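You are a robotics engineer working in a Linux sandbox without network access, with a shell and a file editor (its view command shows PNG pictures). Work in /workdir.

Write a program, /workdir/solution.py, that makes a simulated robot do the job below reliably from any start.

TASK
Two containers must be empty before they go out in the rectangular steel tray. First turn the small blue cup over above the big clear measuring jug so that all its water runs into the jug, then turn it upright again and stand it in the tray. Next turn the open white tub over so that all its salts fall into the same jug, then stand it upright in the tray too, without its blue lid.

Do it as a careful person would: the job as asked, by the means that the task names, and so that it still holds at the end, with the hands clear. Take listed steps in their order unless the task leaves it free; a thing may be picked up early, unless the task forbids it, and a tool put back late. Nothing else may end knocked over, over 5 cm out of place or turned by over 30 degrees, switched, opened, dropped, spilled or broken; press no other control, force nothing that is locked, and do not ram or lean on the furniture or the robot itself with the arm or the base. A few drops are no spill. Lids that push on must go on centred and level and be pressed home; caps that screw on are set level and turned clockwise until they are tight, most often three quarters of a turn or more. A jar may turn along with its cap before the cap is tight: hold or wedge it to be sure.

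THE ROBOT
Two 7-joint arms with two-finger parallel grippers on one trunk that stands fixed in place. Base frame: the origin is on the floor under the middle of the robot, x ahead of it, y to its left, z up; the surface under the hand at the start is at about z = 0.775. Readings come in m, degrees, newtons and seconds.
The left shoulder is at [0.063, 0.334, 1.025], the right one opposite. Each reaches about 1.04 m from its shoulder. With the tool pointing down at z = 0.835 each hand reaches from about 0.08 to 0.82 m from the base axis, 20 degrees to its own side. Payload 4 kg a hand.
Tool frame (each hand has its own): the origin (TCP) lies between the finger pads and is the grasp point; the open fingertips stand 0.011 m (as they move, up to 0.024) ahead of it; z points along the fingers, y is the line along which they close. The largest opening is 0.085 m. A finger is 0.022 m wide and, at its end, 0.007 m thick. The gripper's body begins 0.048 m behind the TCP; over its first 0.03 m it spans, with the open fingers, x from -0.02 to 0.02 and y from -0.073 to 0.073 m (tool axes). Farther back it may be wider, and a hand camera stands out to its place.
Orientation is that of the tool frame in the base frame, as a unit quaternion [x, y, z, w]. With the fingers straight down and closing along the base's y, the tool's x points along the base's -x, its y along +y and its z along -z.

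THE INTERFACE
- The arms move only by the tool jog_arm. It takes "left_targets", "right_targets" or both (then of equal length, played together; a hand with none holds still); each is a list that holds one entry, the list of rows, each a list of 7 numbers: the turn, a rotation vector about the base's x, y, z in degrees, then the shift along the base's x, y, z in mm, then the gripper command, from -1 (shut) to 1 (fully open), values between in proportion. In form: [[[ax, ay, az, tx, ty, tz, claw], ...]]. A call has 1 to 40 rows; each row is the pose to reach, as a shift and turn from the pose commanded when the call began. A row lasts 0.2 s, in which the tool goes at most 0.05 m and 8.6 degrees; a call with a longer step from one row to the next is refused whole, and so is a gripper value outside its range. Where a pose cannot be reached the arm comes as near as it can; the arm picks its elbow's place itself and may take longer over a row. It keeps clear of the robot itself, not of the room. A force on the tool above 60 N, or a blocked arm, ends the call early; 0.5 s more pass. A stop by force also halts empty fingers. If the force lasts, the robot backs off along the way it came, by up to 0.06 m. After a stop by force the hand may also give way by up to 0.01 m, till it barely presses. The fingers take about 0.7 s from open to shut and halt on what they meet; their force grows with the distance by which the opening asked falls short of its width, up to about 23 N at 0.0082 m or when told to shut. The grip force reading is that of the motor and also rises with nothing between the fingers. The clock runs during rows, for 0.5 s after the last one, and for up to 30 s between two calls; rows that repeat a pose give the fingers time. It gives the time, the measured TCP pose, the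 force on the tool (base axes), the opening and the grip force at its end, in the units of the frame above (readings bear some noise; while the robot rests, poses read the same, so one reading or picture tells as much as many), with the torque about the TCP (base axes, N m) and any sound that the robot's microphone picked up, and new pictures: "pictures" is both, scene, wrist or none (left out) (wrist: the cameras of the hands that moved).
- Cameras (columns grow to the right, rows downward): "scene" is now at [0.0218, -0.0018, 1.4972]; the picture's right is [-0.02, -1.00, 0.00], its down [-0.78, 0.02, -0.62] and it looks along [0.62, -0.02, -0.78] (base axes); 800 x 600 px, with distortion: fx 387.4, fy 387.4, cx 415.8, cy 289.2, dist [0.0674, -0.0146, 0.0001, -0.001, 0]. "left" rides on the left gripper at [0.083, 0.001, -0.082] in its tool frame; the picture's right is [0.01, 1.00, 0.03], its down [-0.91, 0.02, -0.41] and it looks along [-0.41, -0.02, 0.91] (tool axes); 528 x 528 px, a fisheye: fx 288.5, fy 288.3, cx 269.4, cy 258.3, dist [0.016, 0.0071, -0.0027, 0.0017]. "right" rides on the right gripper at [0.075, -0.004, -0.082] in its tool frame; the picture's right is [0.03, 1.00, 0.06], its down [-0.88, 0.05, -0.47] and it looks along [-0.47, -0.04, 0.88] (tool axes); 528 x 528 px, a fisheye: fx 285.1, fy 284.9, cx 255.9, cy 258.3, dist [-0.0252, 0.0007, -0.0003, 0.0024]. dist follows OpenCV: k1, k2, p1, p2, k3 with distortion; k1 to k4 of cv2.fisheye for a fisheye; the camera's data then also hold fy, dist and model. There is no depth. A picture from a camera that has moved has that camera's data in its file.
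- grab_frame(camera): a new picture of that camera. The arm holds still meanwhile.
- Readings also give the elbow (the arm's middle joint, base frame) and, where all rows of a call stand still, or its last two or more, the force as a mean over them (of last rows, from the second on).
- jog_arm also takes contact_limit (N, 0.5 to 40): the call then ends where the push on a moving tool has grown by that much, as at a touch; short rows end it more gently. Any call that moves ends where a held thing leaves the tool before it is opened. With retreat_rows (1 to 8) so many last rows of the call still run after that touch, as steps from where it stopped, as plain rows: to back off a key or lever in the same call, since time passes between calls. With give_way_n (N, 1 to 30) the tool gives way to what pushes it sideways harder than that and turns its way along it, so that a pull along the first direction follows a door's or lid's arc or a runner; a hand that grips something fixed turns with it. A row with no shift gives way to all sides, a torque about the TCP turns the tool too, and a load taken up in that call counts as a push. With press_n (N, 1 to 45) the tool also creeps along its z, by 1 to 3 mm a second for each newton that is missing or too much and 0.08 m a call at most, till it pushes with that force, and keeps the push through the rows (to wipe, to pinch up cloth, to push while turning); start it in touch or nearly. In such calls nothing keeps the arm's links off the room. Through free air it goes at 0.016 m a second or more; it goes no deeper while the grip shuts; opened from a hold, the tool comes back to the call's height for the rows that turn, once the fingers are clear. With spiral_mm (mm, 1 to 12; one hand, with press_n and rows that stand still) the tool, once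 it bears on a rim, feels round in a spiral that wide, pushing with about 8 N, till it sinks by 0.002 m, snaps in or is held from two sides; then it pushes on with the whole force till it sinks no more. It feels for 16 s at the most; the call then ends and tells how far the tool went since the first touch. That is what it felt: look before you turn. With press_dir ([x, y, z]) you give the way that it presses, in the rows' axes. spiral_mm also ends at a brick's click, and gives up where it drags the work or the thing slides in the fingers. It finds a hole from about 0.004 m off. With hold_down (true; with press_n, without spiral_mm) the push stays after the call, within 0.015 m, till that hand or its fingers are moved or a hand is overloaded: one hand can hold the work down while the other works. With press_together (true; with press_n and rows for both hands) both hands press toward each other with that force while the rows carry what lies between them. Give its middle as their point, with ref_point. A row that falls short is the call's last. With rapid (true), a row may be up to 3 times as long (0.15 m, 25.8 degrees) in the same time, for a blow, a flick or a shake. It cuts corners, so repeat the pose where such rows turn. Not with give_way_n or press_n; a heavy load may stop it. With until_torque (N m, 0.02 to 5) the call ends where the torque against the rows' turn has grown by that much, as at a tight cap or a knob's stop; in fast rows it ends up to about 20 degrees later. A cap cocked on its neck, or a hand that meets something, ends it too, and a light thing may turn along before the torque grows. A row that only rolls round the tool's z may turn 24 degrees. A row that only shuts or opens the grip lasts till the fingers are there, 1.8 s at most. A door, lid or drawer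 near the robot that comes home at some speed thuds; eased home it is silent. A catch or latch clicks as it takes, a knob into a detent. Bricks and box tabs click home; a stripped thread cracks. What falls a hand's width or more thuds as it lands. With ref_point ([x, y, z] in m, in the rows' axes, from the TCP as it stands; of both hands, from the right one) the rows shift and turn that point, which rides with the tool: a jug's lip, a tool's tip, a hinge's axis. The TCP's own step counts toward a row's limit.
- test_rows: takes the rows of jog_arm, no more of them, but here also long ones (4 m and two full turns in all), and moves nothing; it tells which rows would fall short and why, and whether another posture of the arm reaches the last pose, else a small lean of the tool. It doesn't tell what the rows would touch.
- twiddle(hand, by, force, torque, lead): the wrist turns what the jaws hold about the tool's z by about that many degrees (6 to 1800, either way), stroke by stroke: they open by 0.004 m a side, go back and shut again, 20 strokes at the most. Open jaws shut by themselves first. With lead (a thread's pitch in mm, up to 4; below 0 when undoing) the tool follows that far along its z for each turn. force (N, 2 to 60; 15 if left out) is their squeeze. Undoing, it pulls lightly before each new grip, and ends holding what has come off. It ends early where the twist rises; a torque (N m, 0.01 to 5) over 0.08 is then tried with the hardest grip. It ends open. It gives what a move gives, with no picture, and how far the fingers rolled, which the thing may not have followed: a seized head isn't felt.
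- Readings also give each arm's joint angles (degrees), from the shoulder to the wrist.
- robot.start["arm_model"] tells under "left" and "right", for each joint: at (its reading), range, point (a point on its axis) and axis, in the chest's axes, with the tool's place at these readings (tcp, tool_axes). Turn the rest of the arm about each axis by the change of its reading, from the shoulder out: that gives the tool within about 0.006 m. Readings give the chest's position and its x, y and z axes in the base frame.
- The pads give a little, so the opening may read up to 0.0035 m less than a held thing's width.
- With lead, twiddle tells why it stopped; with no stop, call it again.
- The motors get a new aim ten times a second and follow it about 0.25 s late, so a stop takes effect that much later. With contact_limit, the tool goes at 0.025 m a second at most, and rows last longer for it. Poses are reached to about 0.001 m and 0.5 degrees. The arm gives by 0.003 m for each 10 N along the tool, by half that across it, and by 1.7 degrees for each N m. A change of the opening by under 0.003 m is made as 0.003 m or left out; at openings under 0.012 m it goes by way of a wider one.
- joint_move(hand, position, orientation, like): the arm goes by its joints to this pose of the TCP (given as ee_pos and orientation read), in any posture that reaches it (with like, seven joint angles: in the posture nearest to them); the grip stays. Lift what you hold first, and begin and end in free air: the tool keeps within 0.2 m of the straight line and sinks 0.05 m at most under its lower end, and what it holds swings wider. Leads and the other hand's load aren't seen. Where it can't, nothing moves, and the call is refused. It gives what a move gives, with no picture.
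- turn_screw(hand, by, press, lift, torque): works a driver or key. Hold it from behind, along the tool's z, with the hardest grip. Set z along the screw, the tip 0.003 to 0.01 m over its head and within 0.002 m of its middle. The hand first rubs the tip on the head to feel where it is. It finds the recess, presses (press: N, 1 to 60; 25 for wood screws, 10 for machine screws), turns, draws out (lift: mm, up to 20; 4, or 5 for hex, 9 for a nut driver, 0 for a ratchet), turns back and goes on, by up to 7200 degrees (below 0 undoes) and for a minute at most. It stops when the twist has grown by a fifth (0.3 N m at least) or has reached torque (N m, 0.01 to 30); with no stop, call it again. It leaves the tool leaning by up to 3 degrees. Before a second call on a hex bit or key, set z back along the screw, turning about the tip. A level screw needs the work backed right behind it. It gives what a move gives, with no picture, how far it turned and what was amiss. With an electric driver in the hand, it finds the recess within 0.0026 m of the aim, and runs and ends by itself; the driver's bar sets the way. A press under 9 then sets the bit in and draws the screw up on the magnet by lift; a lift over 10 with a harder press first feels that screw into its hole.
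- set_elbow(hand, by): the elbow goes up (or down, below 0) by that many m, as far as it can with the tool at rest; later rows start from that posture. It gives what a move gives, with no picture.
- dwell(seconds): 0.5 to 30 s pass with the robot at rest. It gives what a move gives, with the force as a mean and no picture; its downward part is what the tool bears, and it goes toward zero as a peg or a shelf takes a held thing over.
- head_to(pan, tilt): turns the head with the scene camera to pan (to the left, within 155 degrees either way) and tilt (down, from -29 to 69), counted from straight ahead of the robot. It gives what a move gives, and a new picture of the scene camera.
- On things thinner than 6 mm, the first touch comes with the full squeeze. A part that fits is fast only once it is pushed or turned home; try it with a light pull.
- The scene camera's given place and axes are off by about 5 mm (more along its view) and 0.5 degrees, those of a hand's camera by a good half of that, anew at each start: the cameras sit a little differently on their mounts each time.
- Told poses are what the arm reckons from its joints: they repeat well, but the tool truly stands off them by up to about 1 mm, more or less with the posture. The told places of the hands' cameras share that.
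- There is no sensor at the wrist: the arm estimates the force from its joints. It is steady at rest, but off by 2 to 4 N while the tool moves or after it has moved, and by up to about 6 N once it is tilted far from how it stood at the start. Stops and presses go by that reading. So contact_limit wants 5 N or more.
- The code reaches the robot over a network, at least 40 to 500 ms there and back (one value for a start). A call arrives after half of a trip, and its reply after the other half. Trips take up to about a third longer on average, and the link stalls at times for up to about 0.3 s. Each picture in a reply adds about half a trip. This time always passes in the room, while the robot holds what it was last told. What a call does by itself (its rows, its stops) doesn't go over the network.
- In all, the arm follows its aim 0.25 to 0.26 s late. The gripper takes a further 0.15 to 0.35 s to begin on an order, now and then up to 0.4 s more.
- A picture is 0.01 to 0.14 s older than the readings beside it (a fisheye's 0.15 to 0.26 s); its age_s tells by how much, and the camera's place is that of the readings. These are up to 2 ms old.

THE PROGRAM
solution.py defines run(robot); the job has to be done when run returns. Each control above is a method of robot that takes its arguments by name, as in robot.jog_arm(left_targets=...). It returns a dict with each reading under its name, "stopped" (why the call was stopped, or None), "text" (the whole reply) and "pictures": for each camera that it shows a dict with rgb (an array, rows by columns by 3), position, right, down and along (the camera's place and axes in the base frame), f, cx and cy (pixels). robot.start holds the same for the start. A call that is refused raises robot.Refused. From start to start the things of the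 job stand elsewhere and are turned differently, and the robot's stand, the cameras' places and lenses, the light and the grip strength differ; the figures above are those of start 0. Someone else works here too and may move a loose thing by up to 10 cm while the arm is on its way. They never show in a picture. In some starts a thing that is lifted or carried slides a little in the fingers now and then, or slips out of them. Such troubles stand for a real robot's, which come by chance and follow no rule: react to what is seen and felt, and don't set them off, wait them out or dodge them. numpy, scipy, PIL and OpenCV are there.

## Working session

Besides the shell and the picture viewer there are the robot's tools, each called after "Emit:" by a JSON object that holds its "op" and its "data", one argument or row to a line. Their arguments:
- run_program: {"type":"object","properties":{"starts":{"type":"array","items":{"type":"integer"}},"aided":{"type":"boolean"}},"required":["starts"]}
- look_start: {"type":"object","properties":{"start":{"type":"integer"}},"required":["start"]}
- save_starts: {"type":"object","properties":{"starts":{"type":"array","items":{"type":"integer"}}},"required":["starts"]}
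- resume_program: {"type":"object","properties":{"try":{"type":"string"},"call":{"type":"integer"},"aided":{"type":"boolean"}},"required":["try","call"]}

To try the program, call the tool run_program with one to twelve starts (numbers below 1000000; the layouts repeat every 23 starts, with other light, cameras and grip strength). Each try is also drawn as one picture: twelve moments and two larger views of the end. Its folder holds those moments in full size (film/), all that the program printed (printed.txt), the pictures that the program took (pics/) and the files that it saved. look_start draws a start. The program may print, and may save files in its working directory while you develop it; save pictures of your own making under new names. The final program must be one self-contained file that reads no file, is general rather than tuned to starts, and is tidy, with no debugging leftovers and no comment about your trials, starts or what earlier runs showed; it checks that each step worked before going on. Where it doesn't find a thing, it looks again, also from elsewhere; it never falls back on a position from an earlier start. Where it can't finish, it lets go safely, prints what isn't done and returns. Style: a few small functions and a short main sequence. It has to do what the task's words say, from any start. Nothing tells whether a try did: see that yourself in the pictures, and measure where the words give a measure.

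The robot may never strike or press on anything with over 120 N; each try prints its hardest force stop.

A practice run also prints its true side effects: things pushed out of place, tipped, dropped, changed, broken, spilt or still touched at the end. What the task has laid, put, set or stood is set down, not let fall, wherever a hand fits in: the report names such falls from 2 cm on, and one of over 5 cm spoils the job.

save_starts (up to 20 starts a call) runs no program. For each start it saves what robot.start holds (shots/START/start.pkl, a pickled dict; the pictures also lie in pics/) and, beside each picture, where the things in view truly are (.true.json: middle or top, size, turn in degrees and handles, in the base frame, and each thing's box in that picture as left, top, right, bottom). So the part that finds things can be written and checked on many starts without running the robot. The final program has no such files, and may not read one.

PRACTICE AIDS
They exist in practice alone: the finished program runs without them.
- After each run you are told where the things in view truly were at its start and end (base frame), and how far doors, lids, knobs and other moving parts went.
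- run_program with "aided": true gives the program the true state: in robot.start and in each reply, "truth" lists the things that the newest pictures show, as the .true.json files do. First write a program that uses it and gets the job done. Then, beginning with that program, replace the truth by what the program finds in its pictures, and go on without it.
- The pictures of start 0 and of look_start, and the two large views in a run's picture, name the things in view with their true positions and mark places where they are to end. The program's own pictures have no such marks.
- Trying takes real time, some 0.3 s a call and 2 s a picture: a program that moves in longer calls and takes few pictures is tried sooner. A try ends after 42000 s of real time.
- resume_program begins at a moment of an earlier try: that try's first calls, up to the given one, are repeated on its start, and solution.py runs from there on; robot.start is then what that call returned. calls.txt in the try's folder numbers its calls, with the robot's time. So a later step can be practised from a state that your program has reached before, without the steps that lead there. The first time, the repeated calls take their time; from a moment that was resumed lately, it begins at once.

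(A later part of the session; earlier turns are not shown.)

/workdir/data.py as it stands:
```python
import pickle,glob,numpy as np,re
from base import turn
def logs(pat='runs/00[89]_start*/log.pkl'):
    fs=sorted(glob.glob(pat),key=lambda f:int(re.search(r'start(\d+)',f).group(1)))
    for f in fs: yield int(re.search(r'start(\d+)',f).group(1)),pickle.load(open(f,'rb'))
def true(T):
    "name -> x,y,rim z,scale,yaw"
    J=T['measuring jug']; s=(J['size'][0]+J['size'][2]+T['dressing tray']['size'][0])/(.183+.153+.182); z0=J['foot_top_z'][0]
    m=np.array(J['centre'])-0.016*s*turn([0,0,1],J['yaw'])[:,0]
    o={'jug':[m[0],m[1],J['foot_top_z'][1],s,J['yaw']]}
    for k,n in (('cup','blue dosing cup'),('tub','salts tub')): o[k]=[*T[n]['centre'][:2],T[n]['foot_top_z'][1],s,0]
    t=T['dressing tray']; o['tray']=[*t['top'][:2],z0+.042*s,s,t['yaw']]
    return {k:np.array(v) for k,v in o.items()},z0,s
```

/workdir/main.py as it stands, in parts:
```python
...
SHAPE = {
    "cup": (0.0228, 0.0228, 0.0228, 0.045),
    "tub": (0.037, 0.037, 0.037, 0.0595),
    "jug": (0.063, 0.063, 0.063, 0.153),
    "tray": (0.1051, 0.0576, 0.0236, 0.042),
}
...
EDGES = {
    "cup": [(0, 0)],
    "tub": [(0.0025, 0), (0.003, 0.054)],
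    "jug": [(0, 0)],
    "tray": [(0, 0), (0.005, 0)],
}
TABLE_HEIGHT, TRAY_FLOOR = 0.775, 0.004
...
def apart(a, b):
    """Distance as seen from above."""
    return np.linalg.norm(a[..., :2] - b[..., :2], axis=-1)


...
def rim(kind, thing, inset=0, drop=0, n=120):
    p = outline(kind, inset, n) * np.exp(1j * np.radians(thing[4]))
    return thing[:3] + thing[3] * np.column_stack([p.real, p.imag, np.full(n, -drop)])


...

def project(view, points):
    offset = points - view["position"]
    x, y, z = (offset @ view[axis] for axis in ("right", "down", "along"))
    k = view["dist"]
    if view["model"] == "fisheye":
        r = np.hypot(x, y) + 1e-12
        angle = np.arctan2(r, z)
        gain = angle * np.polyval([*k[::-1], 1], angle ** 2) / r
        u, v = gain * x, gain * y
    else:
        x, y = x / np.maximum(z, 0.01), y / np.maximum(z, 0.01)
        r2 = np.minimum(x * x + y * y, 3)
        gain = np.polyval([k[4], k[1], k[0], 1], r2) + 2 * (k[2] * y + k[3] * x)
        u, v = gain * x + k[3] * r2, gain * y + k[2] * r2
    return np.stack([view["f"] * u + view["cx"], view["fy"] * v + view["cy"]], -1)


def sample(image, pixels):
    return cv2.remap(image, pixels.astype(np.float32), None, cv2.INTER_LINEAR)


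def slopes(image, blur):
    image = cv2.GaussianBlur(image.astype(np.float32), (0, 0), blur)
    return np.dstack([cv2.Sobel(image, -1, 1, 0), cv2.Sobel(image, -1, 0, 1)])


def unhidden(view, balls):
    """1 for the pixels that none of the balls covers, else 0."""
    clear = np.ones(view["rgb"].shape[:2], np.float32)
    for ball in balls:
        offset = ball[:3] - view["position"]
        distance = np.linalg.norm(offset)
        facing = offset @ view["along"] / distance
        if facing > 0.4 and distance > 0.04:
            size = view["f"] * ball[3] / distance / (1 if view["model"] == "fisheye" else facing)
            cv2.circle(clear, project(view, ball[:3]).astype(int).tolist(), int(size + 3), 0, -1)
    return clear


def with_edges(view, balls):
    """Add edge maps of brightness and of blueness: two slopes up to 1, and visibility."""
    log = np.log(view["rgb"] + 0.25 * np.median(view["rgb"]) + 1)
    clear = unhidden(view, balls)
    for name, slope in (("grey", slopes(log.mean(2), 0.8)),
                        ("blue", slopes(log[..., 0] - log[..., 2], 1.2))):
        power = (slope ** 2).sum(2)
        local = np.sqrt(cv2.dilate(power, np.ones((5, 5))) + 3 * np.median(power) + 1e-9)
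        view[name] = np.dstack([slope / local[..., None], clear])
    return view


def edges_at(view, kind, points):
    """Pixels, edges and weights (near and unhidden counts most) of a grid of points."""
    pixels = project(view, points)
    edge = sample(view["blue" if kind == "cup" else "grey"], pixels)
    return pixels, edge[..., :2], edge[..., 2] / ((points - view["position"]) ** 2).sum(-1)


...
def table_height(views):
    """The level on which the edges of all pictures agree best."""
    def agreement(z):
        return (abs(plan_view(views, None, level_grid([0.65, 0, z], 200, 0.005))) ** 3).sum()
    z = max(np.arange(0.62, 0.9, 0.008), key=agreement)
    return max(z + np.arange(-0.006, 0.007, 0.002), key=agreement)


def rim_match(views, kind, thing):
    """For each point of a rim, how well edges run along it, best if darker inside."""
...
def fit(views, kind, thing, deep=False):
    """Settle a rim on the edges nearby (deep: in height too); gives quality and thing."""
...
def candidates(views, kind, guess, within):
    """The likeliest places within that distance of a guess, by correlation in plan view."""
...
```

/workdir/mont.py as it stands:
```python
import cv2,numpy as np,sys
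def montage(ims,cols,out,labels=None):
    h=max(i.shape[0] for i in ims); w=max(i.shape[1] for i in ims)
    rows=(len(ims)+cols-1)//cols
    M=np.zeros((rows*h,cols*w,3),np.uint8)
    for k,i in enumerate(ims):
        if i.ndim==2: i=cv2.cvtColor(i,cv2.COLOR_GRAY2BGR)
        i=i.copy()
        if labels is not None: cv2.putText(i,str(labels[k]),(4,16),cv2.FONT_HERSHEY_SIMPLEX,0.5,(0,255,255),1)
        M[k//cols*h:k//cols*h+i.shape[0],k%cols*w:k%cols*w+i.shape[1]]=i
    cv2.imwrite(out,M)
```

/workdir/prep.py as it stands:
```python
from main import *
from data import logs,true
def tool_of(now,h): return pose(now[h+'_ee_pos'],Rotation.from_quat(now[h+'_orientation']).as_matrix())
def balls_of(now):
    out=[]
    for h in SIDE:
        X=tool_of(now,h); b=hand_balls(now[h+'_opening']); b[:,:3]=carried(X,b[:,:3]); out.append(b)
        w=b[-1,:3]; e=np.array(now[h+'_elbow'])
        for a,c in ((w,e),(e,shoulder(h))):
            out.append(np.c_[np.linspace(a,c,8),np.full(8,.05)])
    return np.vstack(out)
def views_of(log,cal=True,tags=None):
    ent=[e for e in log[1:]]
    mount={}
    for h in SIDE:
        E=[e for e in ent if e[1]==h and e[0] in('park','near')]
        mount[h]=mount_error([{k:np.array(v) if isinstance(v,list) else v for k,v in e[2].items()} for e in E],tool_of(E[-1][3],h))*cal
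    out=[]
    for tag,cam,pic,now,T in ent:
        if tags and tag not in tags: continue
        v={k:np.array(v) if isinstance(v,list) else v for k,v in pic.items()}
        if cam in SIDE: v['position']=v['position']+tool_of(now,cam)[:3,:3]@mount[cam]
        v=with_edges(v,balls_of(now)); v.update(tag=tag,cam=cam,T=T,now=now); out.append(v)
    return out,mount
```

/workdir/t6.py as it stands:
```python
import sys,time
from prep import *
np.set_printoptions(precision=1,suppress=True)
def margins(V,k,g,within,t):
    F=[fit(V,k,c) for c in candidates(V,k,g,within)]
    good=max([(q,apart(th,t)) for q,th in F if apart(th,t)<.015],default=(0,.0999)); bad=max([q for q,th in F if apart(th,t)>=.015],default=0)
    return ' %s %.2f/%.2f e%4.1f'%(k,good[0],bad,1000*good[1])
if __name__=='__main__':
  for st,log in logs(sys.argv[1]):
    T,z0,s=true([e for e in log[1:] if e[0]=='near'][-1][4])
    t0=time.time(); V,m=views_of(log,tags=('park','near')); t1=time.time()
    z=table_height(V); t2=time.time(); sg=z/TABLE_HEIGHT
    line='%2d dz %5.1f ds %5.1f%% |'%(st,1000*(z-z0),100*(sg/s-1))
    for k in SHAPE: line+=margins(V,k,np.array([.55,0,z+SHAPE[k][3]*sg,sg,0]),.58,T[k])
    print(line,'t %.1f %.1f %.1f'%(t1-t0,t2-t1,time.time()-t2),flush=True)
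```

```bash
cd /workdir && cat > t9.py <<'EOF'
import sys
from prep import *
from mont import montage
ims=[];lab=[]
for st in (24,26,28,36):
  for _,log in logs('runs/010_start%d/log.pkl'%st):
    T,z0,s=true(log[-1][4]); V,m=views_of(log); k='tub'
    F=sorted([fit(V,k,c) for c in candidates(V,k,np.array([.55,0,*T[k][2:]]),.58)],key=lambda f:-f[0])
    bad=[th for q,th in F if apart(th,T[k])>.015][0]
    for t in (T[k],bad):
        for v in V:
            p=project(v,t[:3]); d=np.linalg.norm(v['position']-t[:3]); r=int(v['f']*.075/d)
            g=np.dstack(np.meshgrid(np.linspace(-r,r,150),np.linspace(-r,r,150)))+p
            im=(sample(v['rgb'],g)[...,::-1]*(150/np.median(v['rgb']))*.7).clip(0,255).astype(np.uint8).copy()
            for e in EDGES[k]:
                for u in project(v,rim(k,t,*e))[::10]: cv2.circle(im,((u-p)/r*75+75).astype(int).tolist(),1,(0,0,255) if e[1]==0 else (0,255,0),-1)
            ims.append(im); lab.append('%.2f'%rim_match([v],k,t).mean())
montage(ims,11,'v/a.png',lab)
EOF
python3 t9.py
```

```text
(no output)
```

View /workdir/v/a.png

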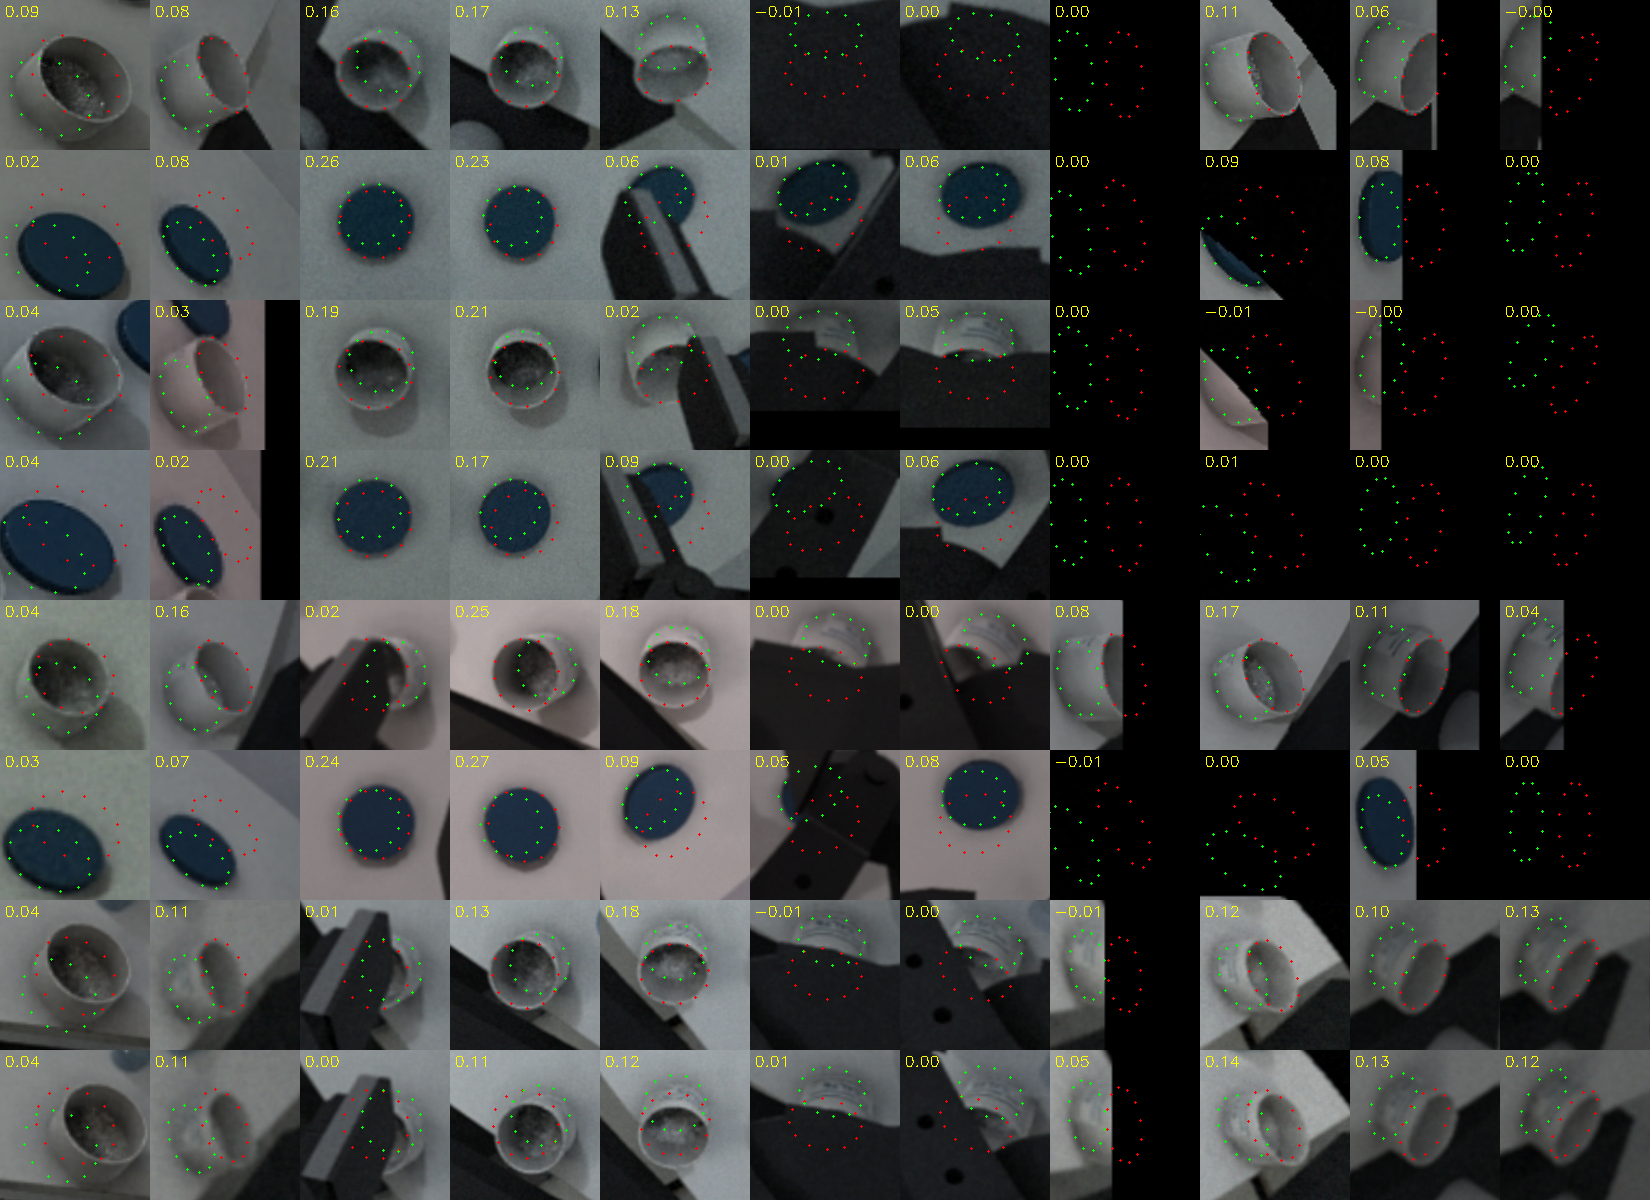

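```bash
cd /workdir && python3 - <<'EOF'
s=open('main.py').read()
a=s.index('def project'); b=s.index('def sample')
s=s[:a]+'''def project(view, points):
    """Pixels of points in the picture of a hand's fisheye camera."""
    offset = points - view["position"]
    x, y, z = (offset @ view[axis] for axis in ("right", "down", "along"))
    r = np.hypot(x, y) + 1e-12
    angle = np.arctan2(r, z)
    gain = angle * np.polyval([*view["dist"][::-1], 1], angle ** 2) / r
    return np.stack([view["f"] * gain * x + view["cx"], view["fy"] * gain * y + view["cy"]], -1)


'''+s[b:]
a=s.index('def unhidden'); b=s.index('def edges_at')
s=s[:a]+'''def unhidden(view, balls):
    """1 for the pixels that none of the balls (x, y, z, radius) covers, else 0."""
    clear = np.ones(view["rgb"].shape[:2], np.float32)
    for ball in balls:
        offset = ball[:3] - view["position"]
        distance = np.linalg.norm(offset)
        if offset @ view["along"] > 0.4 * distance > 0.016:
            size = int(view["f"] * ball[3] / distance + 3)
            cv2.circle(clear, project(view, ball[:3]).astype(int).tolist(), size, 0, -1)
    return clear


def edge_map(image, blur):
    """Slopes, scaled so that the strongest edge of each neighbourhood is nearly 1."""
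    slope = slopes(image, blur)
    power = (slope ** 2).sum(2)
    local = cv2.dilate(power, np.ones((5, 5))) + 3 * np.median(power) + 1e-9
    return slope / np.sqrt(local)[..., None]


def with_edges(view, balls):
    """Add the edges of blueness, and those of brightness away from anything blue."""
    log = np.log(view["rgb"] + 0.25 * np.median(view["rgb"]) + 1)
    blue = log[..., 2] - log[..., 0]
    plain = cv2.dilate(cv2.blur(blue, (5, 5)), np.ones((9, 9))) < np.median(blue) + 0.3
    clear = unhidden(view, balls)
    return dict(view, blue=np.dstack([edge_map(-blue, 1.2), clear]),
                grey=np.dstack([edge_map(log.mean(2), 0.8) * plain[..., None], clear]))


'''+s[b:]
open('main.py','w').write(s)
s=open('prep.py').read()
s=s.replace("if tags and tag not in tags: continue","if tags and tag not in tags or cam=='scene': continue")
open('prep.py','w').write(s)
EOF
cat > t10.py <<'EOF'
import sys,time
from prep import *
from t6 import margins
for st,log in logs(sys.argv[1]):
    T,z0,s=true([e for e in log[1:] if e[0]=='near'][-1][4])
    A,m=views_of(log); V=[v for v in A if v['tag'] in('park','near')]
    z=table_height(V); sg=z/TABLE_HEIGHT
    line='%2d dz %4.1f|'%(st,1000*(z-z0)); k='tub'
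    for E in ([(.0025,0)],[(.002,0),(.003,0),(.003,.054)]):
        EDGES[k]=E
        line+=margins(V,k,np.array([.55,0,z+SHAPE[k][3]*sg,sg,0]),.58,T[k])
        for v in A:
            if 'tub' in v['tag']:
                t=true(v['T'])[0][k]; line+=margins([v],k,np.array([*t[:2],z+SHAPE[k][3]*sg,sg,0]),.13,t)
        line+=' |'
    print(line.replace(' tub',''),flush=True)
EOF
(python3 t10.py 'runs/010_start*/log.pkl' > a.txt &  python3 t10.py 'runs/009_start*/log.pkl' > b.txt; wait); cat a.txt b.txt
```

```text
24 dz  2.0| 0.25/0.09 e 1.1 | 0.17/0.09 e 1.3 |
26 dz  0.0| 0.35/0.17 e 4.0 | 0.26/0.13 e 3.7 |
27 dz  1.0| 0.44/0.09 e 0.8 | 0.31/0.07 e 0.9 |
28 dz  2.0| 0.38/0.11 e 2.3 | 0.24/0.10 e 2.1 |
29 dz -1.0| 0.47/0.14 e 2.1 | 0.32/0.13 e 2.3 |
30 dz  0.0| 0.47/0.07 e 0.9 | 0.30/0.10 e 0.9 |
33 dz  2.0| 0.49/0.10 e 1.3 | 0.36/0.10 e 1.3 |
34 dz  3.0| 0.46/0.12 e 1.0 | 0.36/0.12 e 1.3 |
36 dz -1.0| 0.40/0.14 e 2.2 | 0.25/0.10 e 2.2 |
37 dz  1.0| 0.44/0.10 e 1.0 | 0.33/0.10 e 1.1 |
38 dz  1.0| 0.46/0.12 e 1.3 | 0.34/0.11 e 1.4 |
42 dz  1.0| 0.43/0.11 e 3.2 | 0.30/0.10 e 3.1 |
12 dz  2.0| 0.22/0.11 e 4.5 0.34/0.06 e 1.0 0.36/0.00 e 1.0 | 0.15/0.06 e 3.9 0.34/0.00 e 1.1 0.29/0.00 e 0.8 |
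13 dz -3.0| 0.35/0.15 e 1.1 0.50/0.00 e 2.5 0.38/0.00 e 2.6 | 0.22/0.10 e 1.2 0.39/0.00 e 2.7 0.30/0.00 e 2.9 |
14 dz  1.0| 0.29/0.05 e 2.4 0.33/0.12 e 1.1 0.40/0.00 e 0.3 | 0.20/0.11 e 2.2 0.32/0.10 e 1.0 0.33/0.00 e 0.4 |
15 dz  1.0| 0.40/0.10 e 4.5 0.46/0.13 e 4.3 0.43/0.00 e 2.5 | 0.27/0.11 e 4.6 0.40/0.11 e 4.4 0.32/0.00 e 2.1 |
16 dz  0.0| 0.33/0.12 e 1.3 0.52/0.00 e 2.4 0.47/0.11 e 2.1 | 0.22/0.10 e 1.4 0.46/0.00 e 2.3 0.39/0.00 e 2.1 |
17 dz  3.0| 0.36/0.12 e 4.8 0.41/0.19 e 0.9 0.54/0.00 e 0.8 | 0.26/0.11 e 4.8 0.40/0.14 e 1.1 0.38/0.00 e 0.8 |
18 dz -2.0| 0.45/0.14 e 1.2 0.60/0.21 e 1.7 0.33/0.15 e 2.5 | 0.31/0.12 e 1.3 0.44/0.15 e 1.8 0.27/0.00 e 2.1 |
19 dz  5.0| 0.35/0.11 e 2.2 0.39/0.10 e 0.6 0.35/0.00 e 1.2 | 0.25/0.12 e 2.1 0.35/0.08 e 0.9 0.32/0.00 e 0.7 |
20 dz -2.0| 0.36/0.16 e 1.8 0.48/0.11 e 0.6 0.55/0.00 e 0.2 | 0.26/0.10 e 1.8 0.38/0.08 e 0.9 0.33/0.00 e 0.0 |
21 dz  5.0| 0.42/0.13 e 1.0 0.42/0.17 e 3.2 | 0.30/0.12 e 1.1 0.40/0.14 e 2.9 |
22 dz -3.0| 0.23/0.15 e 5.4 0.50/0.11 e 4.3 0.31/0.13 e 1.8 | 0.18/0.10 e 5.2 0.41/0.00 e 4.3 0.22/0.00 e 1.8 |
57 dz  3.0| 0.46/0.11 e 2.9 0.36/0.00 e 1.9 0.35/0.00 e 1.1 | 0.35/0.13 e 2.7 0.43/0.00 e 2.4 0.40/0.00 e 0.9 |
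```

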